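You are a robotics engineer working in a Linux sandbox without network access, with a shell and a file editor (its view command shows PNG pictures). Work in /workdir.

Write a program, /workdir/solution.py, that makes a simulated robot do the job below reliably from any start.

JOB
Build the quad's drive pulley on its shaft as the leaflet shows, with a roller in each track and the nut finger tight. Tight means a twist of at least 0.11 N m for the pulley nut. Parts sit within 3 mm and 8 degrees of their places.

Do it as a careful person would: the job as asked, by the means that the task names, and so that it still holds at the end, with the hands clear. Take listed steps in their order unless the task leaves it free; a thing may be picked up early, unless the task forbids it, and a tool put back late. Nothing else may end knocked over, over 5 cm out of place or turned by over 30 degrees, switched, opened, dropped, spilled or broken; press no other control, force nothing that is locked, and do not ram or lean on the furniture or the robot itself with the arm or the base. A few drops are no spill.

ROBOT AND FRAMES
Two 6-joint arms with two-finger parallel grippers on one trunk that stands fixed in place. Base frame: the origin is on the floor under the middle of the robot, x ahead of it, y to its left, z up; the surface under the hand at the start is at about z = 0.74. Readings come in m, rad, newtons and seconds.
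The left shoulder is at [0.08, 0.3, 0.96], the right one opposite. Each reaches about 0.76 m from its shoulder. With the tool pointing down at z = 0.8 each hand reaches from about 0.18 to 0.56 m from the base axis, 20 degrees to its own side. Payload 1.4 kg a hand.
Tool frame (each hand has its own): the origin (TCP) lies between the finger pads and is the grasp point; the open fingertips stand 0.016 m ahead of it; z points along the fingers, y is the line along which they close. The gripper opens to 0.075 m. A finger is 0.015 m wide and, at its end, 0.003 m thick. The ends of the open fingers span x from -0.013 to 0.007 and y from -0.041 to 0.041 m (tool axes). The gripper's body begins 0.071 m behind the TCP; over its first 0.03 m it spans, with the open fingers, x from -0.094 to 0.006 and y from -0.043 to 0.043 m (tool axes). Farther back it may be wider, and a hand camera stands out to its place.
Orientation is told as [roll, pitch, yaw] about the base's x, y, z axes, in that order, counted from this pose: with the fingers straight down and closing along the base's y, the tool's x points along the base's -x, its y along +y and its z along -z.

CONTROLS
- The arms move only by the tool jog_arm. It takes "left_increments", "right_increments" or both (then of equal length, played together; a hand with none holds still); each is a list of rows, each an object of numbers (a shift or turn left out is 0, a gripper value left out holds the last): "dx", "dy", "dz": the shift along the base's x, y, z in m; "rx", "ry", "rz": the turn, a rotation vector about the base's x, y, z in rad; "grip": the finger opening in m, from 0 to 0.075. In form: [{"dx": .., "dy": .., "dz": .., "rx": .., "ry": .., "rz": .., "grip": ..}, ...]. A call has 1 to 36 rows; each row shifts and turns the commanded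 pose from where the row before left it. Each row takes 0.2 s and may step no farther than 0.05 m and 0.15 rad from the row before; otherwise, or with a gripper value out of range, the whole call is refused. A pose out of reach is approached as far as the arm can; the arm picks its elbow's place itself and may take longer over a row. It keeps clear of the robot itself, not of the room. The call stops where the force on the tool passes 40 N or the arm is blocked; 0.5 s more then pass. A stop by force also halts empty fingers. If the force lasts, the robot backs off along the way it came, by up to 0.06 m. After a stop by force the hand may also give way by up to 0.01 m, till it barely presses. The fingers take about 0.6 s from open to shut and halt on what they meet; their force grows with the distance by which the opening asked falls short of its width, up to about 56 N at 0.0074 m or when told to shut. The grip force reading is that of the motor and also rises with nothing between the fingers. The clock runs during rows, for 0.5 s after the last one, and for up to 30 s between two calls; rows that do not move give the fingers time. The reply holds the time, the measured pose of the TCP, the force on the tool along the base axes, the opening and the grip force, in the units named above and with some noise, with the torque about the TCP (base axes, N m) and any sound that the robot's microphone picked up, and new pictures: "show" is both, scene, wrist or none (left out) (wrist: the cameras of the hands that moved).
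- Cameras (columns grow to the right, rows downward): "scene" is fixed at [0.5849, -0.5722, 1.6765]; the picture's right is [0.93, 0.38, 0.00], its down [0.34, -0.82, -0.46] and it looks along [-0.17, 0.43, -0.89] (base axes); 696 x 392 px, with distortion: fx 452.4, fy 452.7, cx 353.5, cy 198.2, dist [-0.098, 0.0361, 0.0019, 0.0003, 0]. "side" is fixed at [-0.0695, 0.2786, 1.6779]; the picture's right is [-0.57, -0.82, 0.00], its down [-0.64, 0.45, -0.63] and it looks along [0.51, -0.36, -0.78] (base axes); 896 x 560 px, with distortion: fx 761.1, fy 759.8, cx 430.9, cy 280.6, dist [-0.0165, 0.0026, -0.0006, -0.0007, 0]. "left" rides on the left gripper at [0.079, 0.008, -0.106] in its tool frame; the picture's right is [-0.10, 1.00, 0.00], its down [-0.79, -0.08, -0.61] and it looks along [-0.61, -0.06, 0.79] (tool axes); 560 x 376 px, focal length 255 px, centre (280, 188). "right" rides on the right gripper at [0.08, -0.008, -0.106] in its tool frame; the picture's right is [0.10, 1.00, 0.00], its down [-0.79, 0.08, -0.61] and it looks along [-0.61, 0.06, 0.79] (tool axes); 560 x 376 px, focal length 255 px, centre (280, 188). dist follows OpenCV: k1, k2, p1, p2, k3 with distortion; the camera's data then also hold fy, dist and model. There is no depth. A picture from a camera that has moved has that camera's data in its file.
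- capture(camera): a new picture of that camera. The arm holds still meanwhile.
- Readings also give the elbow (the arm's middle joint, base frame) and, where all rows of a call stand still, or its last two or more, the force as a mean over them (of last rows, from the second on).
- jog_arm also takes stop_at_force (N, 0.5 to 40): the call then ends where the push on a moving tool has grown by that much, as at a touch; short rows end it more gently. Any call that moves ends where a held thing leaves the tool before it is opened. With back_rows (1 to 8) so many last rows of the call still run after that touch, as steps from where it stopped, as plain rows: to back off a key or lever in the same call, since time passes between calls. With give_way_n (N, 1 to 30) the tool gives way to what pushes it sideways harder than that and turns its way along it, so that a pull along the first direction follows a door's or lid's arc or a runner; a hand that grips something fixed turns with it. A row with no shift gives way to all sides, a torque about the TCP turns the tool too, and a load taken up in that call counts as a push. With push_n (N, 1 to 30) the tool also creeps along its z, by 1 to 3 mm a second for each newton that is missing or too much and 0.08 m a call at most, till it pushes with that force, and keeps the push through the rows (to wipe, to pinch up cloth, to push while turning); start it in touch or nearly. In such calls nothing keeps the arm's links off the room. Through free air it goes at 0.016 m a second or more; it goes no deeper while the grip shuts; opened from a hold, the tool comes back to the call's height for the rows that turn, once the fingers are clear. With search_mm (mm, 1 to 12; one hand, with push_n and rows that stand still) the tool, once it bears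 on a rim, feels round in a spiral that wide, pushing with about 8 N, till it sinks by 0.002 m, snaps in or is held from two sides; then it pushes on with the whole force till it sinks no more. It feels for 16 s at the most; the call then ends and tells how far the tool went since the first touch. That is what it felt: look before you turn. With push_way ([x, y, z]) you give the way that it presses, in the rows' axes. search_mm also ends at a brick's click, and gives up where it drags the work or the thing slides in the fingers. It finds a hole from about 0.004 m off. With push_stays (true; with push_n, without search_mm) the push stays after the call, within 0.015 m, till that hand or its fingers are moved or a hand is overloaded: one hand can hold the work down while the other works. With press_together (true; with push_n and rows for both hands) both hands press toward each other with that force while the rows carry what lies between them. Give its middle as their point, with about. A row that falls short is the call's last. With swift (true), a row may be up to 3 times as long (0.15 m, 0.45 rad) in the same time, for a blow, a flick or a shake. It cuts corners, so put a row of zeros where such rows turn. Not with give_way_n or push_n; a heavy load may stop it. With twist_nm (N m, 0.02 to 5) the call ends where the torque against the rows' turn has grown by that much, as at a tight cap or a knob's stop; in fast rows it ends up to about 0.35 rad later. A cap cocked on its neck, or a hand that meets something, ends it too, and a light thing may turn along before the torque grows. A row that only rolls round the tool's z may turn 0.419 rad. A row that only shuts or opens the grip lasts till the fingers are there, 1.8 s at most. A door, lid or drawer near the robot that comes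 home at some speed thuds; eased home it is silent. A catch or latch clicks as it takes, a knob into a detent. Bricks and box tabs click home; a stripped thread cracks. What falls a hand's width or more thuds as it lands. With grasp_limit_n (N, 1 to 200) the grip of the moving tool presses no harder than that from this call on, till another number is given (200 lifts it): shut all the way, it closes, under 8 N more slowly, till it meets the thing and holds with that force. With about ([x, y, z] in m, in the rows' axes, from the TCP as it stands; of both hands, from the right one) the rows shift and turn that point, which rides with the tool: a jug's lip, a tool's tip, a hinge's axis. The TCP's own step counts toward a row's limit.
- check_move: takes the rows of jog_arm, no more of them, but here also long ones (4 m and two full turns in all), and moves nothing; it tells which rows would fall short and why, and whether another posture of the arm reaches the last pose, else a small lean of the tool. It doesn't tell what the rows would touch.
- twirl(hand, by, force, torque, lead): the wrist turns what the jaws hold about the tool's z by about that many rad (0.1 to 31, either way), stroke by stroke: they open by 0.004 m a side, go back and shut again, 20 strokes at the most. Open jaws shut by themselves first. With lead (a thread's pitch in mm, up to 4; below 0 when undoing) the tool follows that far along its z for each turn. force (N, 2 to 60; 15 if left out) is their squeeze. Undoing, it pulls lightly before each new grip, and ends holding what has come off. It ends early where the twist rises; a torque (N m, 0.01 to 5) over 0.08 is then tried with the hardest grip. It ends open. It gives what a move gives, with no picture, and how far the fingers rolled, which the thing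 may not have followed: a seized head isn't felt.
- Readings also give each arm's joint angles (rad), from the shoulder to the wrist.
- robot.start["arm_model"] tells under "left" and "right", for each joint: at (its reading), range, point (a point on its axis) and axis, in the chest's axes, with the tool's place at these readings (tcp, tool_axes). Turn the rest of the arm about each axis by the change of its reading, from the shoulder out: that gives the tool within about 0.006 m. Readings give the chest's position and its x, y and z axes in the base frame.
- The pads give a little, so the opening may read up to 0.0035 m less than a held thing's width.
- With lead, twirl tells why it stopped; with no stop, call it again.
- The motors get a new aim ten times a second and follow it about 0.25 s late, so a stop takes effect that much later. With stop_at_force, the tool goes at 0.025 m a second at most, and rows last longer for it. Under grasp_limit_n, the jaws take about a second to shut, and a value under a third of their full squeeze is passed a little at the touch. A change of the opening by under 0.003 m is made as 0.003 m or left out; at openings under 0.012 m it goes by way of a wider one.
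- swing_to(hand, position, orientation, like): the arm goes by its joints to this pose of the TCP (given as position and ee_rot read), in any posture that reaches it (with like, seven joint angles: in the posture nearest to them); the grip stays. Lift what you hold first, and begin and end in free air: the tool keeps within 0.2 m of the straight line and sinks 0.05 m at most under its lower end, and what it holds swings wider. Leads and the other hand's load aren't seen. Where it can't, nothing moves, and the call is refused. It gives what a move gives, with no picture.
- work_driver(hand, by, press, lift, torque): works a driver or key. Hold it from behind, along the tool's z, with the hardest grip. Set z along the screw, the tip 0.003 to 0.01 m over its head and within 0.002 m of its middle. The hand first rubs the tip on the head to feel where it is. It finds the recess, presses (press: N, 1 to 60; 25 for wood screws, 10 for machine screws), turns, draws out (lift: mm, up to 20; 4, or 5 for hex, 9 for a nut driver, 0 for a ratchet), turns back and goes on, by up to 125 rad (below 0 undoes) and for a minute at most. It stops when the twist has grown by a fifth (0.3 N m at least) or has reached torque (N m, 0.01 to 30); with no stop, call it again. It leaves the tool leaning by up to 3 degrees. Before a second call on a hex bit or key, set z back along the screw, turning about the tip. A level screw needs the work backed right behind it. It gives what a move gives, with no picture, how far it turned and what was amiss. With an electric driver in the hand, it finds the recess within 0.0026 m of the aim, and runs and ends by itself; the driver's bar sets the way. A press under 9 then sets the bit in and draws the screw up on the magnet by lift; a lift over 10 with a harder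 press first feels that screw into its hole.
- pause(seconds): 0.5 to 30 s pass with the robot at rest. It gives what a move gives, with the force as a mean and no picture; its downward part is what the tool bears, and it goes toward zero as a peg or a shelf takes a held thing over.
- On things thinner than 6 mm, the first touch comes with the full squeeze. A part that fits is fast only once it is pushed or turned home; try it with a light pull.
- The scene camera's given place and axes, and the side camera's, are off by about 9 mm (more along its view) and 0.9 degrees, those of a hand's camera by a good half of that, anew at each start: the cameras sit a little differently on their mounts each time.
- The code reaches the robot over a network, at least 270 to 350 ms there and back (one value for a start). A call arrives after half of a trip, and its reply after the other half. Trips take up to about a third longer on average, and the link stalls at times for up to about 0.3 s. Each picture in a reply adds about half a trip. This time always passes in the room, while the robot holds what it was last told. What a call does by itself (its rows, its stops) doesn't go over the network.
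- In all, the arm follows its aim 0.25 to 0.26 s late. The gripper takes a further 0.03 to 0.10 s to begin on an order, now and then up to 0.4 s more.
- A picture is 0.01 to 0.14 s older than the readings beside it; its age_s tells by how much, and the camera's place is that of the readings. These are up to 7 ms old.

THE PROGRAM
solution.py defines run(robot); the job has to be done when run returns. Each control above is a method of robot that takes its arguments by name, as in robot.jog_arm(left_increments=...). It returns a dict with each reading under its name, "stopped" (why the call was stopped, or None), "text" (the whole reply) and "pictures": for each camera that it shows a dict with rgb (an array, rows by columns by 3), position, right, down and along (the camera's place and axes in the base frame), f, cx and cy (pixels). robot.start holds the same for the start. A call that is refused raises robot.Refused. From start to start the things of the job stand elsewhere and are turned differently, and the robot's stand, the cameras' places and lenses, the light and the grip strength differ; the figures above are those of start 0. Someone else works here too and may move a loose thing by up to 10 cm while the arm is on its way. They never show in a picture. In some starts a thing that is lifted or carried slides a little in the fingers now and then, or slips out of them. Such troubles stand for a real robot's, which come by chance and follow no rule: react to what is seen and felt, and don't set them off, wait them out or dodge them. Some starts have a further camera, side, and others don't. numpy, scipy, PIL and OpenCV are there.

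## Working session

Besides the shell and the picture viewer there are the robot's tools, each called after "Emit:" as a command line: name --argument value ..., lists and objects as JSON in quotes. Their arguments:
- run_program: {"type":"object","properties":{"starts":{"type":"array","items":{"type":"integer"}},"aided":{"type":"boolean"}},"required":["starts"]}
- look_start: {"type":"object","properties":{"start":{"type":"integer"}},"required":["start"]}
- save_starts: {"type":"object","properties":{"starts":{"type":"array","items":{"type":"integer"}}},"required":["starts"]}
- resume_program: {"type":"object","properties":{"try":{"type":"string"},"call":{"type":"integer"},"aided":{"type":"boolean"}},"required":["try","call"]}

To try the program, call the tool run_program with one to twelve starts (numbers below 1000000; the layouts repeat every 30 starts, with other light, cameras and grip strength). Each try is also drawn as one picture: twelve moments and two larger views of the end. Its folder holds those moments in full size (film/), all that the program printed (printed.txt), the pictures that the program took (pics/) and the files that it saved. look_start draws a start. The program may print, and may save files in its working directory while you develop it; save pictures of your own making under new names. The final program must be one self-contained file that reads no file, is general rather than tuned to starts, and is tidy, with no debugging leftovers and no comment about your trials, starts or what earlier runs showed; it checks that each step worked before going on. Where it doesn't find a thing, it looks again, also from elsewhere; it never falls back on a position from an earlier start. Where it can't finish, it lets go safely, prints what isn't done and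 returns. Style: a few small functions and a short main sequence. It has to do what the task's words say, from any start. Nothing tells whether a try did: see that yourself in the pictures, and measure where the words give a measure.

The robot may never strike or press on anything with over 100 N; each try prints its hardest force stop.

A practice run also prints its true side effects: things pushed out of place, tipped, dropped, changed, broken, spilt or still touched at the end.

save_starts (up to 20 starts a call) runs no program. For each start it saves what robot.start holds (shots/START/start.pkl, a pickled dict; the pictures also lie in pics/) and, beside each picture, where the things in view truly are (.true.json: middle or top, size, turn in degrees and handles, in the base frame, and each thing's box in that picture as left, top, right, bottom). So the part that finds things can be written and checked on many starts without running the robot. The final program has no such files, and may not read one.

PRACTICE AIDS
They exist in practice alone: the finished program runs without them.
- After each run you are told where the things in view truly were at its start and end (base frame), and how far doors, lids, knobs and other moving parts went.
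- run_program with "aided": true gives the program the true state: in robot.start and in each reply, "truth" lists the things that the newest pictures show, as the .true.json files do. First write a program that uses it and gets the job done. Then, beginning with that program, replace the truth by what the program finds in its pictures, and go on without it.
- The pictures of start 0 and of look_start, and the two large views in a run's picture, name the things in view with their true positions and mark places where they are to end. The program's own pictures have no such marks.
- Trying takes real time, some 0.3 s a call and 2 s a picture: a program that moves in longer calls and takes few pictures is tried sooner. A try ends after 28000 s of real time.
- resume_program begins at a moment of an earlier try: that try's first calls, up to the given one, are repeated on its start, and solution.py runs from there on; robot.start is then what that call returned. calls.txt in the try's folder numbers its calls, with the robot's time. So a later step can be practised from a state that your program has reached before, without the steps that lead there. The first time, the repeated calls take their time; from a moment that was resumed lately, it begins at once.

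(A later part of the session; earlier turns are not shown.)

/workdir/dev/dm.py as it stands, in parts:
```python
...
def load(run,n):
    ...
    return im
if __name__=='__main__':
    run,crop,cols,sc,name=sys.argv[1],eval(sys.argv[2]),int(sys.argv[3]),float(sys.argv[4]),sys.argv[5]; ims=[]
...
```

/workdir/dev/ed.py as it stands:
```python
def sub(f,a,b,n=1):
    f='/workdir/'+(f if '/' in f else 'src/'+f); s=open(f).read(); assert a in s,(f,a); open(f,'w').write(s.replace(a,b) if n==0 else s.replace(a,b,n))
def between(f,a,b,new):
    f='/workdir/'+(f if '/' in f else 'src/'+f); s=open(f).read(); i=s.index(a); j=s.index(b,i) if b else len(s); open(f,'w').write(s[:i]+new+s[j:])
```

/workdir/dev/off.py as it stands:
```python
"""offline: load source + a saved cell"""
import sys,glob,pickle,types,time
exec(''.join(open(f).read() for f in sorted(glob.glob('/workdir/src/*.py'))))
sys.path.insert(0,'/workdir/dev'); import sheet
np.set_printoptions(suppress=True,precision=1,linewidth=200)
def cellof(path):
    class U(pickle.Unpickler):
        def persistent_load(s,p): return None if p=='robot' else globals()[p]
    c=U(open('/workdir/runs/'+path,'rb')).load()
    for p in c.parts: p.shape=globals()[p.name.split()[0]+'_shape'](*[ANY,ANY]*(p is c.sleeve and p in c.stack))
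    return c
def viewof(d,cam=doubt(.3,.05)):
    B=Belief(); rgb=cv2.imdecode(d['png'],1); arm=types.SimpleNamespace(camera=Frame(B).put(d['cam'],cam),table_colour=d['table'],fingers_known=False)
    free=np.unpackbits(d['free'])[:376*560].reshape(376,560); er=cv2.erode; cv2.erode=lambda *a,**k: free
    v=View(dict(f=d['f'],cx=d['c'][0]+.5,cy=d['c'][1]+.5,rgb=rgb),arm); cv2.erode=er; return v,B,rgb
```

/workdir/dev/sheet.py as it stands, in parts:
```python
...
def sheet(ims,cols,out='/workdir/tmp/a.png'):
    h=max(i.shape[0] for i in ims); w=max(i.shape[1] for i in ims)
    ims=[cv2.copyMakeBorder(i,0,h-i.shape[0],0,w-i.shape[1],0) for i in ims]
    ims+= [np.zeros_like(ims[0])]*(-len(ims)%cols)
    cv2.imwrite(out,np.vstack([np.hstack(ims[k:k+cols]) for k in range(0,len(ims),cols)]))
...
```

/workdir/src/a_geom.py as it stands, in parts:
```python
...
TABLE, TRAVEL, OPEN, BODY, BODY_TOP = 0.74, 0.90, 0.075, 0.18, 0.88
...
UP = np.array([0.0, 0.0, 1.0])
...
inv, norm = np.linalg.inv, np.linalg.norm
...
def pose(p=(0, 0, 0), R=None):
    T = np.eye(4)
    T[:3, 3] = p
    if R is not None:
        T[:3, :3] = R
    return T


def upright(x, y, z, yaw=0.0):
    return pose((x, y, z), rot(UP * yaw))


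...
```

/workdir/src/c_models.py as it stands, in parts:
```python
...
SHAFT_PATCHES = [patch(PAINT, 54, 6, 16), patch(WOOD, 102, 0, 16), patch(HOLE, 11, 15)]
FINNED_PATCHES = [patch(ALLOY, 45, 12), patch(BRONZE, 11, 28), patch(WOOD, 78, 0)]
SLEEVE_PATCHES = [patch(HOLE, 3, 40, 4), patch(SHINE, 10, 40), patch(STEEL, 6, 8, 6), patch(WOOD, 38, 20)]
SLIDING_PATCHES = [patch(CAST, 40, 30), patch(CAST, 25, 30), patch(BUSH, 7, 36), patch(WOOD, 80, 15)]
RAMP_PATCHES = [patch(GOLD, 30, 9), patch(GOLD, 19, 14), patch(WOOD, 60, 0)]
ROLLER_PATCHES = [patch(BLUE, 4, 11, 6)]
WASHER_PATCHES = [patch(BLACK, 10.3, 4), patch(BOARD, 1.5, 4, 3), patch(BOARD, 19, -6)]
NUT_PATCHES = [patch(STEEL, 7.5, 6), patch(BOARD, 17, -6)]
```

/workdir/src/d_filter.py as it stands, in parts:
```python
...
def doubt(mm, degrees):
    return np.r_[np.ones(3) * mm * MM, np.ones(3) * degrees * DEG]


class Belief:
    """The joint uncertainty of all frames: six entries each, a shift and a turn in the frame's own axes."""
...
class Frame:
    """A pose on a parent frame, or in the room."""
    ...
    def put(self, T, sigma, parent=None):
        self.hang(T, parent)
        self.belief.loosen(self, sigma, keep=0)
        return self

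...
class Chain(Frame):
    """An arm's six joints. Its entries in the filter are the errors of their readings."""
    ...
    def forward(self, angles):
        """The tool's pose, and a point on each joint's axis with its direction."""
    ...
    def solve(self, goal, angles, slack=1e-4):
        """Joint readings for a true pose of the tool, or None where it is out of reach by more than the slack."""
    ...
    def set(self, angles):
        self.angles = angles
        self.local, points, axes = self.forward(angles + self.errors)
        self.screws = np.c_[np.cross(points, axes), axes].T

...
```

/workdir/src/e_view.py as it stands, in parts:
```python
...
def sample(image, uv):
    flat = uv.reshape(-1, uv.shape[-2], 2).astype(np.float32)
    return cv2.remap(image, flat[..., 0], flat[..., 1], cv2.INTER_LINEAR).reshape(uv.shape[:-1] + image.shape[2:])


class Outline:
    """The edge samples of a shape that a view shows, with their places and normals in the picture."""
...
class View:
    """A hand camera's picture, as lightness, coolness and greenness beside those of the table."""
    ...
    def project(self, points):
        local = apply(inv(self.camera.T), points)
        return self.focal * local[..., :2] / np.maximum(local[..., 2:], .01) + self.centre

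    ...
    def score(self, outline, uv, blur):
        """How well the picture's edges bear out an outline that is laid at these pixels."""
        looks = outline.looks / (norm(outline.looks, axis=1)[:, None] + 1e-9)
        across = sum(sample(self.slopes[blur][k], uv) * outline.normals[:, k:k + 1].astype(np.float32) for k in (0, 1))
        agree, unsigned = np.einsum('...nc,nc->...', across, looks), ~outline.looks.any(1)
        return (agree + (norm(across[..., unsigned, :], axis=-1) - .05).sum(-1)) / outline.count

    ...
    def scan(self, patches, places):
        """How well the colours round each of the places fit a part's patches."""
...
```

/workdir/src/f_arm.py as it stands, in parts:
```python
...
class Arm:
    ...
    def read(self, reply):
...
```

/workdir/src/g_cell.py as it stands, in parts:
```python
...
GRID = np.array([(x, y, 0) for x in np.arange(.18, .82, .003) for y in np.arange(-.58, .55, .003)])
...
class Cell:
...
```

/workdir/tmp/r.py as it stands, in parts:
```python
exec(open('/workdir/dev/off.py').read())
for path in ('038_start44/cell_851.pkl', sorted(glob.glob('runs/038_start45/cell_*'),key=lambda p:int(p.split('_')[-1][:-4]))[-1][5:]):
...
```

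View /workdir/tmp/a.png

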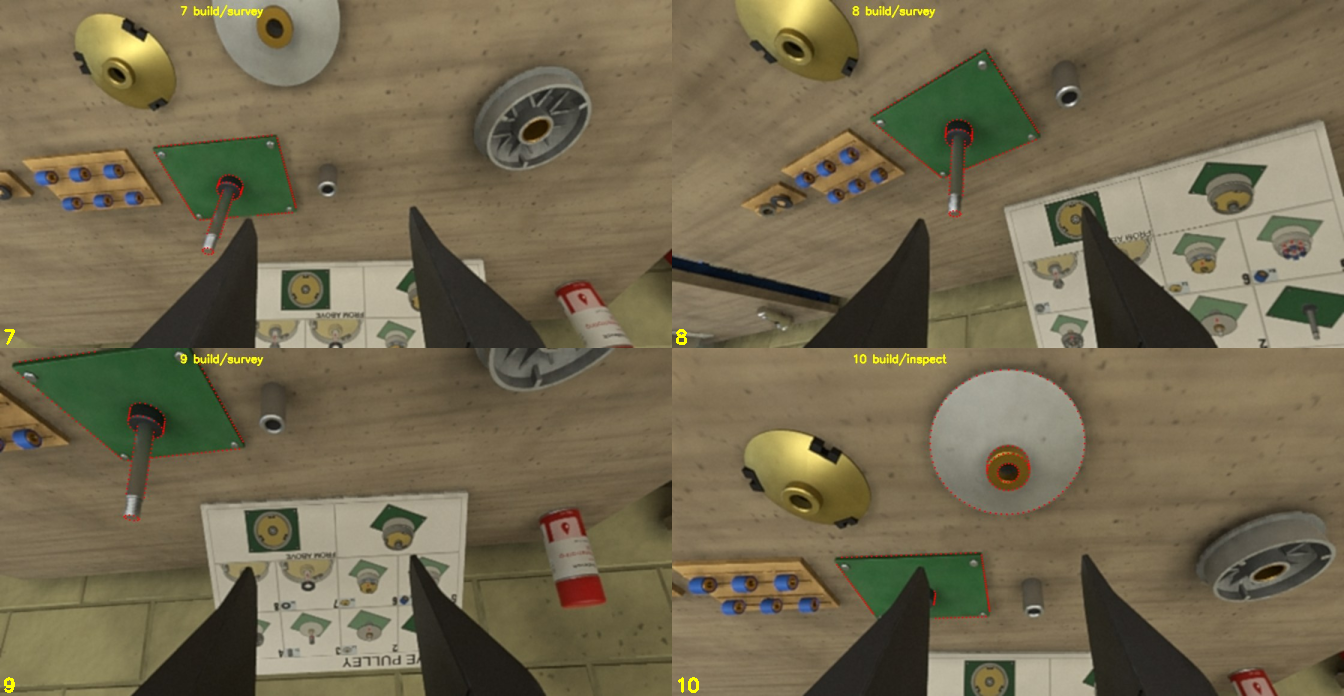

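```bash
cd /workdir && cat runs/038_start50/pics/018_left.json; ls runs/038_start50/pics | sed -n 1,200p | grep -v json | head -14 | tr '\n' ' '; ls runs/038_start50 | grep -v '^[vd][0-9]'; ls runs | tr '\n' ' '; ls shots/0 shots/0/pics
```

```text
{"position": [0.3173, 0.2101, 1.0729], "right": [0.1214, 0.9923, 0.0256], "down": [0.6951, -0.1034, 0.7113], "along": [0.7086, -0.0685, -0.7024], "f": 255.0, "cx": 280.0, "cy": 188.0, "age_s": 0.066}000_left.png 000_right.png 000_scene.png 000_side.png 003_right.png 006_right.png 009_right.png 011_right.png 015_left.png 018_left.png 020_left.png 023_left.png 026_left.png 029_left.png calls.txt
cell_131.pkl
cell_18.pkl
cell_224.pkl
cell_83.pkl
film
film.png
log.txt
pics
printed.txt
solution.py
003_start2 004_start0 005_start0 006_start12 007_start17 007_start25 008_start25 009_start0 009_start1 009_start11 009_start14 009_start16 009_start2 009_start22 009_start3 009_start5 009_start6 009_start7 009_start9 010_start4 011_start4 012_start4 013_start4 014_start4 015_start4 016_start4 017_start4 018_start4 019_start4 020_start4 021_start4 022_start4 023_start4 024_start4 025_start4 026_start4 027_start4 028_start4 029_start4 030_start4 031_start4 032_start4 033_start4 034_start0 034_start1 034_start10 034_start5 034_start7 034_start8 035_start10 036_start0 036_start1 036_start10 036_start13 036_start14 036_start15 036_start18 036_start8 037_start2 037_start20 037_start24 037_start9 038_start30 038_start31 038_start32 038_start39 038_start44 038_start45 038_start50 038_start54 shots/0:
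pics
start.pkl

shots/0/pics:
000_left.json
000_left.png
000_left.true.json
000_right.json
000_right.png
000_right.true.json
000_scene.json
000_scene.png
000_scene.true.json
000_side.json
000_side.png
000_side.true.json
```

```bash
cd /workdir && cat > dev/surv.py <<'E'
exec(open('/workdir/dev/off.py').read())
import json,re,os
from multiprocessing import Pool
NAMES={'finned':FINNED_PATCHES,'sleeve':SLEEVE_PATCHES,'sliding':SLIDING_PATCHES,'roller':ROLLER_PATCHES,'ramp':RAMP_PATCHES,'washer':WASHER_PATCHES,'nut':NUT_PATCHES,'shaft':SHAFT_PATCHES}
def views(d):
    c=cellof(d.split('/')[-1]+'/'+sorted([os.path.basename(p) for p in glob.glob(d+'/cell_*')],key=lambda p:int(p[5:-4]))[0])
    fs=sorted(f for f in glob.glob(d+'/pics/*.png') if not os.path.basename(f).startswith('000'))[:8]
    for f in fs:
        j=json.load(open(f[:-3]+'json')); rgb=cv2.imread(f)[...,::-1]; a=[a for a in c.arms if a.side in f][0]; B=Belief()
        T=pose(j['position'],Rotation.from_matrix(np.c_[j['right'],j['down'],j['along']]).as_matrix())
        arm=types.SimpleNamespace(camera=Frame(B).put(T,doubt(0,0)),hand=Frame(B).put(T@inv(a.camera.local),doubt(0,0)),gap=.075,table_colour=a.table_colour,fingers_known=True)
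        yield f,View(dict(j,rgb=rgb),arm),c
def truth(d):
    s=int(re.findall(r'start(\d+)',d)[0])%30; out=[]
    for f in glob.glob(f'/workdir/shots/{s}/pics/*.true.json'): out+=json.load(open(f))['things']
    return out
def one(d):
    tr=truth(d); res={}
    for f,v,c in views(d):
        for n,pt in NAMES.items():
            tp=np.array([t['centre'] for t in tr if n in t['name']] or [c.shaft.place])
            places=GRID+UP*(TABLE+{'roller':.008,'washer':.016,'nut':.016}.get(n,0)); sc=v.scan(pt,places)
            near=np.min(norm(places[:,None,:2]-tp[None,:,:2],axis=2),1)<.05
            r=res.setdefault(n,[0,0,'',None]); r[0]=max(r[0],sc[near].max())
            if sc[~near].max()>r[1]: r[1]=sc[~near].max(); r[2]=f; r[3]=places[~near][sc[~near].argmax()]
    return d,res
if __name__=='__main__':
    ds=[d for d in sorted(glob.glob('/workdir/runs/0*')) if d.split('/')[-1][:3] in sys.argv[1].split(',')]
    print(' '*12,*[n[:9].ljust(9) for n in NAMES])
    for d,res in Pool(8).imap(one,ds): print(d.split('/')[-1].ljust(12),*[f'{r[0]*100:.0f}/{r[1]*100:.0f}'.ljust(9) for r in res.values()])
E
nproc; time OMP_NUM_THREADS=1 python dev/surv.py 034,036,037,038
```

```text
2
             finned    sleeve    sliding   roller    ramp      washer    nut       shaft    
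034_start0   70/38     72/58     62/34     92/33     84/67     70/40     54/56     58/44    
034_start1   84/63     77/44     59/46     93/25     82/53     73/37     58/38     60/45    
034_start10  55/77     71/46     60/51     93/82     84/74     73/39     68/42     60/69    
034_start5   83/53     85/63     64/46     95/25     86/76     79/39     72/44     65/39    
034_start7   78/44     81/50     69/38     93/28     86/61     76/38     74/38     65/39    
034_start8   80/40     82/56     64/43     94/25     87/59     77/40     70/40     64/44    
036_start0   70/37     72/49     60/34     92/34     84/68     69/41     50/58     58/44    
036_start1   85/59     79/44     58/47     93/25     82/52     73/37     58/38     61/44    
036_start10  54/75     73/44     61/51     93/80     83/73     73/39     68/42     58/65    
036_start13  85/59     85/50     60/44     97/25     70/42     70/38     64/37     66/59    
036_start14  86/50     73/66     61/47     96/74     76/77     69/39     70/60     67/59    
036_start15  68/37     72/49     61/37     96/25     90/54     67/38     68/42     61/43    
036_start18  84/45     80/44     57/55     93/95     79/84     75/39     62/47     64/60    
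036_start8   79/40     82/57     61/43     94/25     89/58     73/40     69/36     64/43    multiprocessing.pool.RemoteTraceback: 
"""
Traceback (most recent call last):
  File "/workdir/dev/surv.py", line 19, in one
    for f,v,c in views(d):
                 ~~~~~^^^
  File "/workdir/dev/surv.py", line 6, in views
    c=cellof(d.split('/')[-1]+'/'+sorted([os.path.basename(p) for p in glob.glob(d+'/cell_*')],key=lambda p:int(p[5:-4]))[0])
                                  ~~~~~~~~~~~~~~~~~~~~~~~~~~~~~~~~~~~~~~~~~~~~~~~~~~~~~~~~~~~~~~~~~~~~~~~~~~~~~~~~~~~~~~~^^^
IndexError: list index out of range
"""

The above exception was the direct cause of the following exception:

Traceback (most recent call last):
  File "/workdir/dev/surv.py", line 30, in <module>
    for d,res in Pool(8).imap(one,ds): print(d.split('/')[-1].ljust(12),*[f'{r[0]*100:.0f}/{r[1]*100:.0f}'.ljust(9) for r in res.values()])
                 ~~~~~~~~~~~~^^^^^^^^
IndexError: list index out of range

real	1m3.385s
user	1m58.614s
sys	0m6.245s
```

```bash
cd /workdir && cat > dev/surv.py <<'E'
exec(open('/workdir/dev/off.py').read())
import json,re,os
from multiprocessing import Pool
cv2.setNumThreads(1)
def camT(j): return pose(j['position'],Rotation.from_matrix(np.c_[j['right'],j['down'],j['along']]).as_matrix())
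def views(d):
    cs=sorted([os.path.basename(p) for p in glob.glob(d+'/cell_*')],key=lambda p:int(p[5:-4]))
    if not cs: return
    c=cellof(d.split('/')[-1]+'/'+cs[0])
    new=Cell.__new__(Cell)
    for p in c.parts: p.patches=globals()[p.name.split()[0].upper()+'_PATCHES']
    fs=sorted(f for f in glob.glob(d+'/pics/*.png') if not os.path.basename(f).startswith('000'))[:8]
    for f in fs:
        j=json.load(open(f[:-3]+'json')); rgb=cv2.imread(f)[...,::-1]; a=[a for a in c.arms if a.side in f][0]
        mount=inv(a.chain.forward(a.home)[0])@camT(json.load(open(f'{d}/pics/000_{a.side}.json')))
        e=a.chain.errors; a.chain.errors=0*e; q=a.chain.solve(camT(j)@inv(mount),a.home,.01); a.chain.errors=e; a.chain.set(q); a.gap=.075
        yield f,View(dict(j,rgb=rgb),a),c,rgb
def truth(d):
    s=int(re.findall(r'start(\d+)',d)[0])%30; out=[]
    for f in glob.glob(f'/workdir/shots/{s}/pics/*.true.json'): out+=json.load(open(f))['things']
    return out
def edge(v,part,place,others):
    slides=np.array(list(itertools.product(np.arange(-8,8.1,1),repeat=2)))[:,None]; best=0
    for T in ([upright(*place,a) for a in np.arange(0,part.period,part.period/6)] if part.period else [upright(*place)]):
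        o=Outline(v,part.shape,T,others,most=120)
        if o.count>10: best=max(best,v.score(o,o.uv+slides,.7).max())
    return best
def one(d):
    tr=truth(d); rows=[]
    for f,v,c,rgb in views(d):
        for part in [c.finned,c.sleeve,c.sliding,c.rollers[0],c.ramp,c.washer,c.nut]:
            tp=np.array([t['centre'] for t in tr if part.name in t['name']])
            places=GRID+UP*(TABLE+part.rest); sc=v.scan(part.patches,places)
            for k in range(3):
                i=sc.argmax(); p=places[i]
                if sc[i]<.3: break
                rows.append((d.split('/')[-1],f[-13:],part.name,sc[i],edge(v,part,p,[]),norm(tp[:,:2]-p[:2],axis=1).min(),*p[:2]))
                sc=sc*(norm(places-p,axis=1)>max(.025,part.radius))
    return rows
if __name__=='__main__':
    ds=[d for d in sorted(glob.glob('/workdir/runs/0*')) if d.split('/')[-1][:3] in sys.argv[1].split(',')]
    rows=sum(Pool(2).map(one,ds),[]); pickle.dump(rows,open('/workdir/tmp/rows.pkl','wb'))
E
time OMP_NUM_THREADS=1 python dev/surv.py 034,036,038
cat > tmp/s.py <<'E'
import pickle,collections
rows=pickle.load(open('/workdir/tmp/rows.pkl','rb')); R=collections.defaultdict(dict)
for d,f,n,c,e,dist,x,y in rows:
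    r=R[d].setdefault(n,[[(0,0,0)],[(0,0,0)]]); r[int(dist>.035)].append((c*e,c,e))
names=list(next(iter(R.values())))
print(' '*11,*[n[:13].ljust(13) for n in names])
for d in R: print(d.ljust(11),*[('%02.0f,%02.0f'%(max(R[d][n][0])[1]*100,max(R[d][n][0])[2]*100)+'/%02.0f,%02.0f'%(max(R[d][n][1])[1]*100,max(R[d][n][1])[2]*100)+('!' if max(R[d][n][1])[0]>.8*max(R[d][n][0])[0] else '')).ljust(13) for n in names])
E
python tmp/s.py
```

```text
multiprocessing.pool.RemoteTraceback: 
"""
Traceback (most recent call last):
  File "/workdir/dev/surv.py", line 30, in one
    for f,v,c,rgb in views(d):
                     ~~~~~^^^
  File "/workdir/dev/surv.py", line 15, in views
    mount=inv(a.chain.forward(a.home)[0])@camT(json.load(open(f'{d}/pics/000_{a.side}.json')))
                              ^^^^^^
AttributeError: 'Arm' object has no attribute 'home'
"""

The above exception was the direct cause of the following exception:

Traceback (most recent call last):
  File "/workdir/dev/surv.py", line 42, in <module>
    rows=sum(Pool(2).map(one,ds),[]); pickle.dump(rows,open('/workdir/tmp/rows.pkl','wb'))
             ~~~~~~~~~~~^^^^^^^^
AttributeError: 'Arm' object has no attribute 'home'

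real	0m22.779s
user	0m38.995s
sys	0m1.509s
Traceback (most recent call last):
  File "/workdir/tmp/s.py", line 2, in <module>
    rows=pickle.load(open('/workdir/tmp/rows.pkl','rb')); R=collections.defaultdict(dict)
                     ~~~~^^^^^^^^^^^^^^^^^^^^^^^^^^^^^^
FileNotFoundError: [Errno 2] No such file or directory: '/workdir/tmp/rows.pkl'
```

```bash
cd /workdir && PYTHONPATH=dev python - <<'E'
from ed import *
sub('dev/surv.py',"        mount=inv(","        a.home=np.array(pickle.load(open('/workdir/shots/%d/start.pkl'%(int(re.findall(r'start(\\d+)',d)[0])%30),'rb'))[a.side+'_joint angles'])[Chain.USED] if not hasattr(a,'home') else a.home\n        mount=inv(")
E
time OMP_NUM_THREADS=1 python dev/surv.py 034,036,038; python tmp/s.py
```

```text
            finned sheave sleeve        sliding sheav roller        ramp plate    washer        nut          
034_start0  71,65/34,30   70,37/43,16   59,40/30,10   84,79/00,00   83,32/48,11   71,50/35,37   51,31/36,23  
034_start1  88,62/38,38   71,36/42,14   48,31/32,07   94,71/00,00   81,28/37,22   72,54/38,36   58,28/36,18  
034_start10 78,53/36,53   43,41/33,20   64,35/32,17   90,75/00,00   85,36/42,12   73,60/37,31   67,26/42,16  
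034_start5  88,66/37,56   85,28/44,21   61,27/31,10   92,76/00,00   77,34/52,16   81,59/39,32   61,32/36,32  
034_start7  78,61/43,37   81,28/41,15   68,35/30,15   88,77/00,00   87,31/41,11   75,56/36,38   73,28/39,16  
034_start8  80,60/36,45   81,34/44,15   63,19/36,10   93,73/00,00   89,31/41,14   72,55/39,22   70,31/33,50  
036_start0  70,67/31,48   70,38/41,16   59,43/30,08   85,78/00,00   78,33/48,11   72,51/36,32   47,34/37,40! 
036_start1  85,61/38,39   71,35/39,16   52,31/31,09   94,73/00,00   82,28/41,10   67,55/37,36   61,28/39,32  
036_start10 76,54/36,55   45,39/36,21   63,35/31,15   94,73/00,00   85,34/43,11   72,59/37,21   68,28/31,24  
036_start13 84,64/38,32   81,33/37,22   58,23/44,09   95,74/00,00   68,32/33,09   73,52/36,22   64,26/35,33  
036_start14 86,60/36,47   70,19/36,32!  58,36/37,10   95,71/00,00   79,34/52,15   73,57/38,26   70,25/34,24  
036_start15 67,62/36,53   72,31/48,16   64,30/36,08   95,74/00,00   90,29/47,18   70,51/32,25   66,26/36,32  
036_start18 84,66/34,52   73,34/38,17   61,25/34,13   92,71/00,00   81,30/42,10   69,56/32,23   60,28/31,16  
036_start8  79,64/35,48   78,32/59,11   61,20/36,10   91,79/00,00   89,31/43,15   76,57/37,23   64,30/33,74! 
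038_start30 69,72/32,36   72,40/41,19   64,35/32,23   92,74/00,00   88,34/33,22   74,53/35,26   49,32/36,71! 
038_start31 82,62/34,36   67,38/43,16   50,29/36,07   93,75/00,00   86,30/39,12   71,56/37,38   67,23/35,40! 
038_start32 85,50/41,45   79,31/41,21   57,29/31,16   93,70/00,00   69,28/36,23   75,54/38,33   66,22/37,54! 
038_start39 86,63/39,43   85,28/42,14   62,21/32,17   95,72/00,00   87,32/39,16   70,59/31,28   71,23/38,15  
038_start44 87,64/36,30   59,19/37,33!  56,30/32,13   89,73/00,00   88,36/50,14   68,55/39,21   69,26/36,25  
038_start45 84,64/36,44   82,32/42,21   61,28/32,13   95,70/00,00   87,29/40,17   68,51/34,32   67,25/36,31  
038_start50 53,69/37,48   52,39/42,19   41,27/31,18   92,71/00,00   65,25/33,11   71,56/33,48   66,22/33,32  
038_start54 81,65/39,38   73,36/40,17   63,33/30,13   92,65/00,00   86,29/34,17   77,61/36,28   49,36/40,27  
real	1m11.772s
user	2m4.279s
sys	0m5.042s
```

```bash
cd /workdir && cat > tmp/t.py <<'E'
__name__='x'; exec(open('/workdir/dev/surv.py').read())
for d in ('038_start50','038_start31','038_start44'):
    ims=[]
    for f,v,c,rgb in views('/workdir/runs/'+d):
        pts=GRID[::17]+UP*TABLE; pts=pts[(pts[:,0]>.25)&(pts[:,0]<.65)&(abs(pts[:,1])<.42)]; uv=v.project(pts); ok=(abs(uv-v.centre)<v.centre).all(1); uv=uv[ok]; ok=sample(v.free,uv)>0
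        a=[a for a in c.arms if a.side in f][0]
        print(d,f[-13:],a.table_colour,np.median(sample(np.ascontiguousarray(rgb),uv[ok]),0),ok.sum()); ims.append(np.ascontiguousarray(rgb[...,::-1]))
    if d=='038_start50': sheet.sheet([cv2.resize(i,None,fx=.6,fy=.6,interpolation=cv2.INTER_AREA) for i in ims],4)
E
python tmp/t.py
```

```text
038_start50 003_right.png [116. 106.  82.] [119.5 109.   84. ] 1504
038_start50 006_right.png [116. 106.  82.] [117. 107.  81.] 1082
038_start50 009_right.png [116. 106.  82.] [110. 101.  77.] 1066
038_start50 011_right.png [116. 106.  82.] [109.  99.  75.] 439
038_start50 /015_left.png [119. 108.  86.] [130. 114.  86.] 1704
038_start50 /018_left.png [119. 108.  86.] [124. 109.  81.] 1223
038_start50 /020_left.png [119. 108.  86.] [121. 106.  79.] 1137
038_start50 /023_left.png [119. 108.  86.] [105.  93.  68.] 523
038_start31 004_right.png [111.  90.  63.] [113.  91.  63.] 1641
038_start31 006_right.png [111.  90.  63.] [111.  89.  62.] 1101
038_start31 009_right.png [111.  90.  63.] [105.  84.  59.] 1114
038_start31 012_right.png [111.  90.  63.] [87.  69.5 48. ] 512
038_start31 /016_left.png [121.  98.  72.] [121.  98.  72.] 1610
038_start31 /018_left.png [121.  98.  72.] [122.  99.  73.] 1150
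038_start31 /021_left.png [121.  98.  72.] [127. 102.  74.] 1048
038_start31 /023_left.png [121.  98.  72.] [111.  90.  66.] 466
038_start44 004_right.png [117.  98.  73.] [120. 100.  75.] 1517
038_start44 006_right.png [117.  98.  73.] [122.  101.   75.5] 1270
038_start44 009_right.png [117.  98.  73.] [116.  97.  73.] 1160
038_start44 012_right.png [117.  98.  73.] [119.  99.  73.] 531
038_start44 /016_left.png [109.  93.  71.] [114.  97.  73.] 1497
038_start44 /018_left.png [109.  93.  71.] [104.  88.  66.] 1158
038_start44 /021_left.png [109.  93.  71.] [113.  97.  72.] 1063
038_start44 /023_left.png [109.  93.  71.] [99. 84. 63.] 505
```

View /workdir/tmp/a.png

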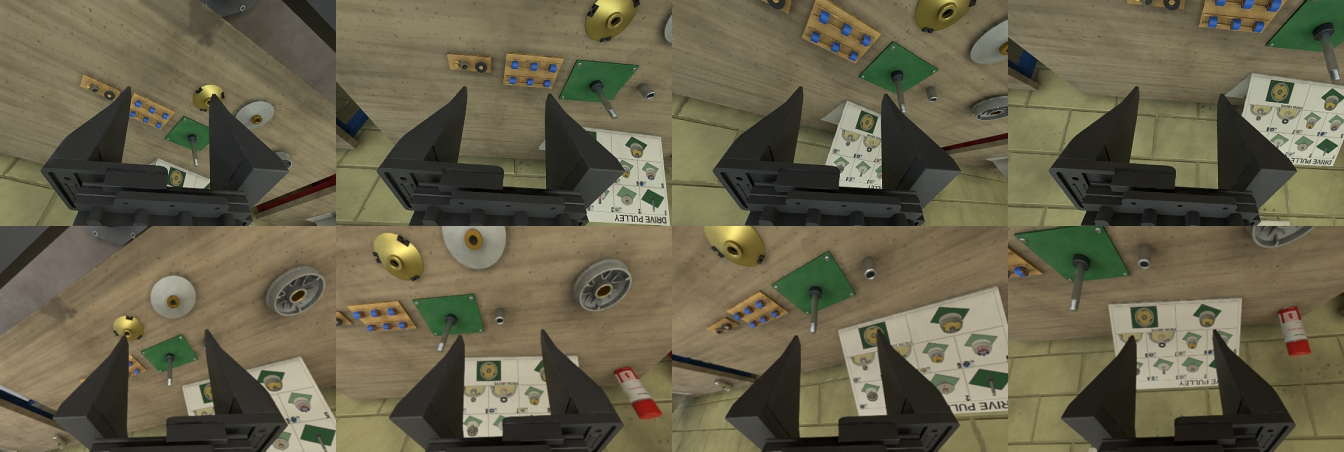

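```bash
cd /workdir && dev/lc 038_start31 'SAVED nut' 1,112 | cut -c1-170
```

```text
SAVED nut 615
616 r inspect/travel d[-10.4 -323.8 -82.0]rz-39 L[0.8 0.1 1.1] Fz-2 g41.5/0 
617 r inspect/travel d[-1.0 -0.2 -31.0] L[2.4 1.1 0.6] Fz1 g41.5/0 
  v134 c618 build/inspect: nut 0.34 [477.4 -350.3 756.1] l0.0 y0.9 err[8.4 2.7 0.1] t0 y-92.0
PLAN nut [477.4 -350.3 756.1] right [30.0 0.9 60.5]
619 r take/travel d[0 0 28.5] L[-1.9 -0.5 -5.6] Fz-2 g41.5/0 
620 r take/travel d[21.8 -1.3 2.9]rz9 L[0.8 2.6 1.1] Fz1 g41.5/0 
621 r take/travel d[-0.8 -2.6 -84.6] L[-0.1 -1.2 2.5] Fz1 g35.5/0 
  v135 c622 build/take: nut 0.33 [477.8 -351.0 755.5] l0.0 y0.9 err[8.8 2.0 -0.5] t0 y-92.0
623 r take/travel d[0.4 0.3 -31.1] L[0.2 0.2 0.1] Fz2 g35.5/0 
  v136 c624 build/take: nut 0.30 [477.9 -350.9 755.1] l0.0 y0.6 err[9.0 2.1 -0.9] t0 y-92.0
625 r take/travel d[-1.0 0.5 -13.2] L[0.1 -1.0 0.1] Fz1 g35.5/0 
  v137 c626 build/take: nut 0.32 [478.1 -350.7 754.9] l0.0 y0.4 err[9.1 2.3 -1.1] t0 y-92.0
627 r take/settle d[0.2 1.0 -3.3] L[-1.0 -0.4 1.1] Fz1 g35.5/0 
628 r take/settle d[1.0 0.4 -1.1] L[-0.5 0.5 -1.2] Fz2 g35.5/0 
629 r take/settle d[0.5 -0.5 1.2] L[-0.6 0.5 -1.0] Fz-0 g35.5/0 
630 r take/settle d[0.6 -0.5 1.0] L[-0.4 0.4 -0.2] Fz1 g35.5/0 
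631 r build/take d[0 0 0] L[-0.3 0.3 -0.1] Fz0 g17.8/58 
632 r take/settle d[0 0 25.0] L[-1.6 0.2 -4.5] Fz-2 g17.8/58 nut[-30.1 -355.0 35.2] 0.6 
  v138 c633 take/watch: nut 0.22 [-30.1 -355.1 35.3] l0.5 y0.3 err[9.4 3.6 -0.7] t1 y-90.0
634 r bring/travel d[0 0 113.0] L[-1.0 0.5 0.1] Fz-1 g17.8/58 nut[-31.1 -354.6 148.2] 0.5 
635 r bring/travel d[37.8 343.8 0.2]rz60 L[2.2 -2.6 3.7] Fz-2 g17.8/58 nut[2.3 -2.7 151.9] 0.4 
  v139 c636 line_up/watch: sha 0.00[506.4 4.7] | sli 0.57 | ram 0.19 | was 0.51 | nut 0.22 [2.1 -2.9 151.4] l0.5 y59.9 err[8.5 3.8 0.4] t1 y-31.0
637 r bring/line_up d[-1.8 2.9 -5.1] L[1.2 0.3 -0.5] Fz-2 g17.8/58 nut[1.2 0.2 145.7] 0.2 
  v140 c638 line_up/watch: sha 0.00[506.4 4.7] | sli 0.57 | ram 0.19 | was 0.52 | nut 0.23 [1.6 -0.3 146.0] l0.2 y60.4 err[8.0 3.5 1.0] t1 y-30.0
639 r bring/line_up d[-1.5 0.2 -7.8] L[-0.9 0.1 -1.8] Fz1 g17.8/58 nut[-0.9 0 136.4] 0.3 
  v141 c640 line_up/watch: sha 0.00[506.4 4.7] | sli 0.54 | ram 0.19 | was 0.47 | nut 0.22 [-0.9 -0.3 135.8] l0.4 y60.6 err[7.5 3.4 0.8] t1 y-30.0
641 r lower/line_up d[-3.9 -3.0 -7.8] L[0.3 0.3 -1.5] Fz1 g17.8/57 nut[-2.3 -1.3 129.9] 12.3 
  v142 c642 line_up/watch: sli 0.45 | ram 0.17 | was 0.38 | nut 0.20 [-4.0 0.4 130.1] l12.0 y60.9 err[7.6 2.5 1.0] t12 y-30.0
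643 r lower/line_up d[1.5 -2.0 -3.9] L[-1.2 1.1 2.3] Fz0 g17.8/58 nut[-3.6 -0.6 128.5] 12.1 
644 r tuck/lower d[1.2 -1.1 -5.3] L[-0.3 -0.1 1.3] Fz0 g17.8/58 nut[-2.6 -1.8 124.6] 12.3 
645 r tuck/lower d[-0.7 -0.5 -5.0] L[0.4 -0.4 3.8] Fz1 g17.8/58 nut[-2.7 -2.6 122.2] 12.5 
646 r tuck/lower d[-0.7 -0.5 -5.0] L[3.0 1.3 7.9] Fz2 g17.8/58 nut[-0.7 -1.3 121.5] 13.1 
647 r tuck/lower d[0.6 0.4 5.3] L[2.7 0.1 2.9] Fz-2 g17.8/58 nut[-0.4 -2.2 121.6] 12.9 
648 r catch_thread/tuck d[4.1 2.7 0.2] L[-0.4 0 5.7] Fz-1 g17.8/58 nut[-1.7 -1.0 121.5] 0.6 
649 r tuck/lower d[0 0.1 -3.1] L[0.2 -1.1 8.8] Fz4 g17.8/58 nut[-1.1 -2.0 121.6] 0.6 
650 r tuck/lower d[0.5 0.4 6.0] L[-0.5 -1.1 3.4] Fz-2 g17.8/58 nut[-1.3 -1.6 122.1] 0.6 
651 r catch_thread d[-5.1 3.1 -5.4]rz-60 L[0.7 -1.0 8.4] Fz-0 Tz0.12 g17.8/58 nut[-1.5 -0.4 121.9] 0.4 
652 r catch_thread d[2.3 -0.7 24.5] L[0.1 0.1 0] Fz-3 g17.8/58 nut[0.1 0 137.9] 0.1 
653 r build/insert d[0.1 0.1 6.3] L[0 0.2 -0.9] Fz-1 g17.8/58 nut[0.1 0.2 143.3] 0 
  v143 c654 line_up/watch: sha 0.00[506.5 4.8] | sli 0.54 | ram 0.20 | was 0.47 | nut 0.24 [-2.0 0.3 140.9] l5.9 y-1.1 err[6.0 4.2 1.9] t8 y-89.0
655 r lower/line_up d[-0.7 -4.8 -13.6]rz63 L[-0.2 -1.0 -1.6] Fz-1 Tz-0.10 g17.8/58 nut[-2.2 -2.7 130.3] 11.9 
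  v144 c656 line_up/watch: sli 0.46 | ram 0.18 | was 0.42 | nut 0.25 [-3.0 -1.2 130.6] l11.2 y61.7 err[7.7 1.1 0.5] t9 y-27.0
657 r lower/line_up d[0.5 -0.7 -4.6] L[0.7 0.7 2.2] Fz1 g17.8/58 nut[-1.7 -1.1 128.5] 12.1 
658 r tuck/lower d[-0.7 -0.6 -5.3] L[0.4 -0.1 2.1] Fz3 g17.8/58 nut[-1.9 -1.8 125.3] 12.3 
659 r tuck/lower d[-0.9 -0.6 -5.0] L[1.5 -0.2 5.5] Fz0 g17.8/58 nut[-1.8 -2.5 123.8] 12.5 
660 r tuck/lower d[-1.0 -0.7 -5.0] L[1.0 -0.7 6.9] Fz2 g17.8/58 nut[-3.2 -3.8 120.2] 12.4 
661 r tuck/lower d[-0.4 -0.3 -5.0] L[7.7 -0.6 9.4] Fz0 g17.8/58 nut[3.5 -3.9 118.0] 13.7 
662 r tuck/lower d[-0.9 -0.5 -5.0] L[8.1 0.5 13.9] Fz2 g17.8/58 nut[3.0 -3.4 117.6] 13.8 
663 r tuck/lower d[2.3 1.5 11.4] L[3.2 -1.6 3.2] Fz-1 g17.8/58 nut[0.1 -4.0 117.9] 12.7 
664 r catch_thread/tuck d[4.0 2.8 0.5] L[2.2 -0.1 6.0] Fz0 g17.8/58 nut[1.1 -1.2 118.2] 1.0 
665 r tuck/lower d[-0.2 0.1 -3.0] L[3.9 -0.9 8.9] Fz1 g17.8/58 nut[2.7 -1.9 118.1] 1.2 
666 r tuck/lower d[0.7 0.4 6.1] L[1.0 -0.3 3.6] Fz-2 g17.8/58 nut[0.3 -0.9 118.8] 0.5 
667 r catch_thread d[-5.7 3.4 -3.8]rz-60 L[2.1 0.4 6.4] Fz0 Tz0.10 g17.8/57 nut[-0.1 1.0 118.7] 1.2 
668 r catch_thread d[2.4 -0.5 22.8] L[0.2 -1.2 -1.7] Fz-2 g17.8/58 nut[0.2 -1.4 132.9] 0.4 
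669 r build/insert d[0.2 -1.2 9.5] L[0.4 0.9 -3.4] Fz-2 g17.8/57 nut[0.6 -0.6 140.8] 0.7 
  v145 c670 line_up/watch: sli 0.54 | ram 0.18 | was 0.42 | nut(NO) 0.00 [0.5 -1.5 140.9] l0.8 y2.1 err[1.1 4.4 -1.1] t10 y-89.0
  v146 c670 line_up/watch: nut 0.14 [2.4 -3.2 143.4] l14.0 y8.4 err[1.7 2.5 1.2] t10 y-89.0
671 r lower/line_up d[-3.5 -1.1 -12.1]rz50 L[-0.2 0.7 6.8] Fz1 g17.8/58 nut[-2.4 -0.9 138.6] 12.7 
  v147 c672 line_up/watch: sha 0.00[506.5 4.9] | sli 0.50 | ram 0.15 | was 0.47 | nut(NO) 0.08 [-3.2 -0.2 138.5] l12.5 y59.4 err[6.4 -2.9 1.3] t14 y-38.0
  v148 c672 line_up/watch: nut(NO) 0.08 [-3.2 -0.2 138.5] l12.5 y59.4 err[6.4 -2.9 1.3] t14 y-38.0
TROUBLE the nut has shifted in the fingers line_up/watch
673 r free_hands/travel d[0 0 36.2] L[-0.8 -1.8 -9.7] Fz-3 g17.8/58 nut[-4.1 -2.2 164.7] 11.4 
674 r free_hands/travel d[-28.9 -344.0 10.5]rz-54 L[0.6 1.4 5.0] Fz-0 g17.8/58 nut[-27.7 -356.8 179.5] 8.1 
675 r free_hands/travel d[-0.5 -0.5 -143.0] L[0.3 -0.6 6.3] Fz2 Tz0.10 g17.8/58 nut[-28.1 -358.0 42.8] 7.6 
676 r free_hands/settle d[-0.2 0.7 -26.4] L[2.5 -1.7 1.7] Fz2 g18.4/15 nut[-25.7 -359.0 18.2] 8.0 
677 r free_hands/settle d[-2.5 1.7 -1.7] L[2.6 -0.4 1.6] Fz2 g18.4/14 nut[-25.6 -357.7 18.1] 7.9 
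678 r build/free_hands d[0 0 0] L[0.7 0.2 -0.4] Fz1 g30.4/0 nut[-27.6 -357.1 16.0] 7.4 
679 r build/free_hands d[0 0 30.0] L[-4.0 0.7 -6.4] Fz-3 g30.4/0 
680 r inspect/travel d[0 0 104.7] L[-0.3 0.4 -0.4] Fz-2 g30.4/0 
681 r inspect/travel d[-5.4 2.9 3.0]rz-7 L[-1.1 -0.4 4.0] Fz-0 g30.4/0 
682 r inspect/travel d[1.1 0.4 -33.6] L[2.9 -0.1 2.6] Fz2 g30.4/0 
MOVED pulley nut [478.0 -357.0 758.0] tilt 49 from [469.0 -353.0 761.0]
684 r inspect/travel d[5.5 1.6 -6.2] L[-1.8 0.8 -2.1] Fz1 g30.4/0 
686 r inspect/travel d[0 0 35.3] L[-1.0 0.2 -4.7] Fz-3 g30.4/0 
687 r inspect/travel d[-0.4 -7.8 4.7]rz29 L[2.8 0.3 3.0] Fz-0 g30.4/0 
688 r inspect/travel d[-2.8 -0.3 -36.0] L[1.9 -0.4 2.2] Fz2 g30.4/0 
690 r inspect/travel d[0 0 31.0] L[-3.0 1.3 -4.9] Fz-2 g30.4/0 
691 r inspect/travel d[5.0 9.5 5.0]rz-58 L[1.4 -0.2 4.3] Fz1 g30.4/0 
692 r inspect/travel d[-1.4 0.3 -37.3] L[0.7 0.1 0.8] Fz-0 g30.4/0 
  v149 c693 build/inspect: nut 0.18 [483.5 -349.5 750.1] l25.5 y34.7 err[7.6 7.3 -3.4] t49 y-93.0
PLAN nut [483.5 -349.5 750.1] right [35.0 -25.3 60.5]
694 r take/travel d[0 0 32.0] L[-1.1 -0.1 -5.6] Fz-2 g30.4/0 
695 r take/travel d[12.7 -5.7 6.9]rz12 L[-0.5 -0.6 5.0] Fz-2 g30.4/0 
696 r take/travel d[0.5 0.5 -94.3] L[4.2 -0.3 2.9] Fz2 g35.4/0 
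  v150 c697 build/take: nut 0.19 [484.4 -349.2 749.1] l24.8 y-24.8 err[8.5 7.6 -4.4] t49 y-93.0
698 r take/travel d[-3.4 0.2 -32.2] L[-0.8 0.3 -0.6] Fz1 g35.4/0 
  v151 c699 build/take: nut 0.17 [483.3 -348.1 752.0] l23.6 y-24.8 err[7.3 8.7 -1.4] t49 y-93.0
700 r take/travel d[-0.4 1.1 -8.4] L[-0.6 -1.0 -2.2] Fz2 g35.4/0 
  v152 c701 build/take: nut 0.14 [482.6 -347.8 753.2] l23.4 y-24.8 err[6.6 9.0 -0.2] t49 y-93.0
702 r build/take d[0 0 0] L[0.3 -0.2 -1.9] Fz0 g18.1/58 
703 r take/settle d[0 0 25.0] L[-4.0 -0.4 -6.5] Fz-2 g18.0/58 nut[-28.2 -353.2 31.6] 24.2 
  v153 c704 take/watch: nut(NO) 0.02 [-28.3 -353.3 31.5] l24.2 y-24.8 err[5.3 4.4 -1.9] t52 y-70.0
  v154 c704 take/watch: nut 0.19 [-26.3 -353.5 34.9] l22.9 y-25.8 err[7.2 4.0 1.5] t52 y-70.0
705 r bring/travel d[0 0 112.7] L[0.9 0.2 1.6] Fz-2 g18.0/58 nut[-25.1 -353.1 149.4] 22.9 
706 r bring/travel d[26.7 342.2 -6.3]rz85 L[-0.9 -3.5 1.3] Fz-3 g17.8/58 nut[-1.0 -3.4 149.9] 0.6 
  v155 c707 line_up/watch: sli 0.52 | ram 0.18 | was 0.45 | nut(NO) 0.12 [-0.3 -4.7 149.6] l0.6 y59.9 err[7.3 1.2 2.5] t29 y26.0
  v156 c707 line_up/watch: nut(NO) 0.12 [-0.3 -4.7 149.6] l0.6 y59.9 err[7.3 1.2 2.5] t29 y26.0
TROUBLE the nut has shifted in the fingers line_up/watch
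708 r free_hands/travel d[0 0 27.1] L[-0.7 0.8 -5.2] Fz-3 g17.8/58 nut[-1.2 -3.8 171.4] 1.0 
709 r free_hands/travel d[-21.8 -338.7 9.2]rz-84 L[-0.1 4.1 6.2] Fz1 g17.8/58 nut[-21.1 -348.4 182.5] 21.3 
710 r free_hands/travel d[-0.7 -4.5 -145.7] L[3.0 1.1 2.0] Fz1 g17.8/59 nut[-18.9 -351.8 38.7] 22.0 
711 r free_hands/settle d[-3.1 -1.1 -22.1] L[0.2 -1.1 0.6] Fz1 g18.4/14 nut[-21.8 -354.0 17.2] 22.2 
712 r build/free_hands d[0 0 0] L[0.1 -1.1 -0.6] Fz0 g30.4/0 nut[-21.9 -354.1 16.0] 22.0 
713 r build/free_hands d[0 0 30.0] L[-3.8 0.1 -6.0] Fz-1 g30.4/0 
714 r inspect/travel d[0 0 106.2] L[1.3 -0.8 1.7] Fz-2 g30.4/0 
715 r inspect/travel d[-11.9 5.7 -2.9]rz17 L[1.9 0.7 1.5] Fz-1 g30.4/0 
716 r inspect/travel d[-1.9 -0.7 -31.1] L[0 -0.2 5.0] Fz2 g30.4/0 
MOVED pulley nut [478.0 -352.0 758.0] tilt 49 from [478.0 -357.0 758.0]
718 r inspect/travel d[0 0 24.4] L[-2.9 -1.9 -6.8] Fz-3 g30.4/0 
719 r inspect/travel d[48.6 126.4 6.9]rz17 L[-0.3 1.0 3.5] Fz-1 g30.4/0 
720 r inspect/travel d[0.3 -1.0 -36.5] L[2.0 0.6 3.7] Fz0 g30.4/0 
```

```bash
cd /workdir && python dev/dm.py 038_start31 "(230,130,350,250)" 4 3 nut 138 140 141 142 143 144 145 147
```

```text
138 take/watch 0.22 -> 0.22 True fwd/left/up [-0.1 -0.   0.1] deg [ 0.  -0.1 -0.1]
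140 line_up/watch 0.23 -> 0.23 True fwd/left/up [-0.2 -0.   0.1] deg [-0.1 -0.  -0. ]
141 line_up/watch 0.22 -> 0.22 True fwd/left/up [-0.3 -0.1  0.1] deg [-0.1 -0.1  0.1]
142 line_up/watch 0.20 -> 0.20 True fwd/left/up [-0.2  0.1 -0. ] deg [ 0.1  0.3 -0.1]
143 line_up/watch 0.24 -> 0.24 True fwd/left/up [-0.  -0.2 -0. ] deg [-0.1  0.3  0.1]
144 line_up/watch 0.25 -> 0.25 True fwd/left/up [ 0.   0.1 -0. ] deg [ 0.   0.5 -0.1]
145 line_up/watch 0.00 -> 0.00 False fwd/left/up [0. 0. 0.] deg [-0. -0.  0.]
147 line_up/watch 0.08 -> 0.08 False fwd/left/up [0. 0. 0.] deg [ 0. -0. -0.]
```

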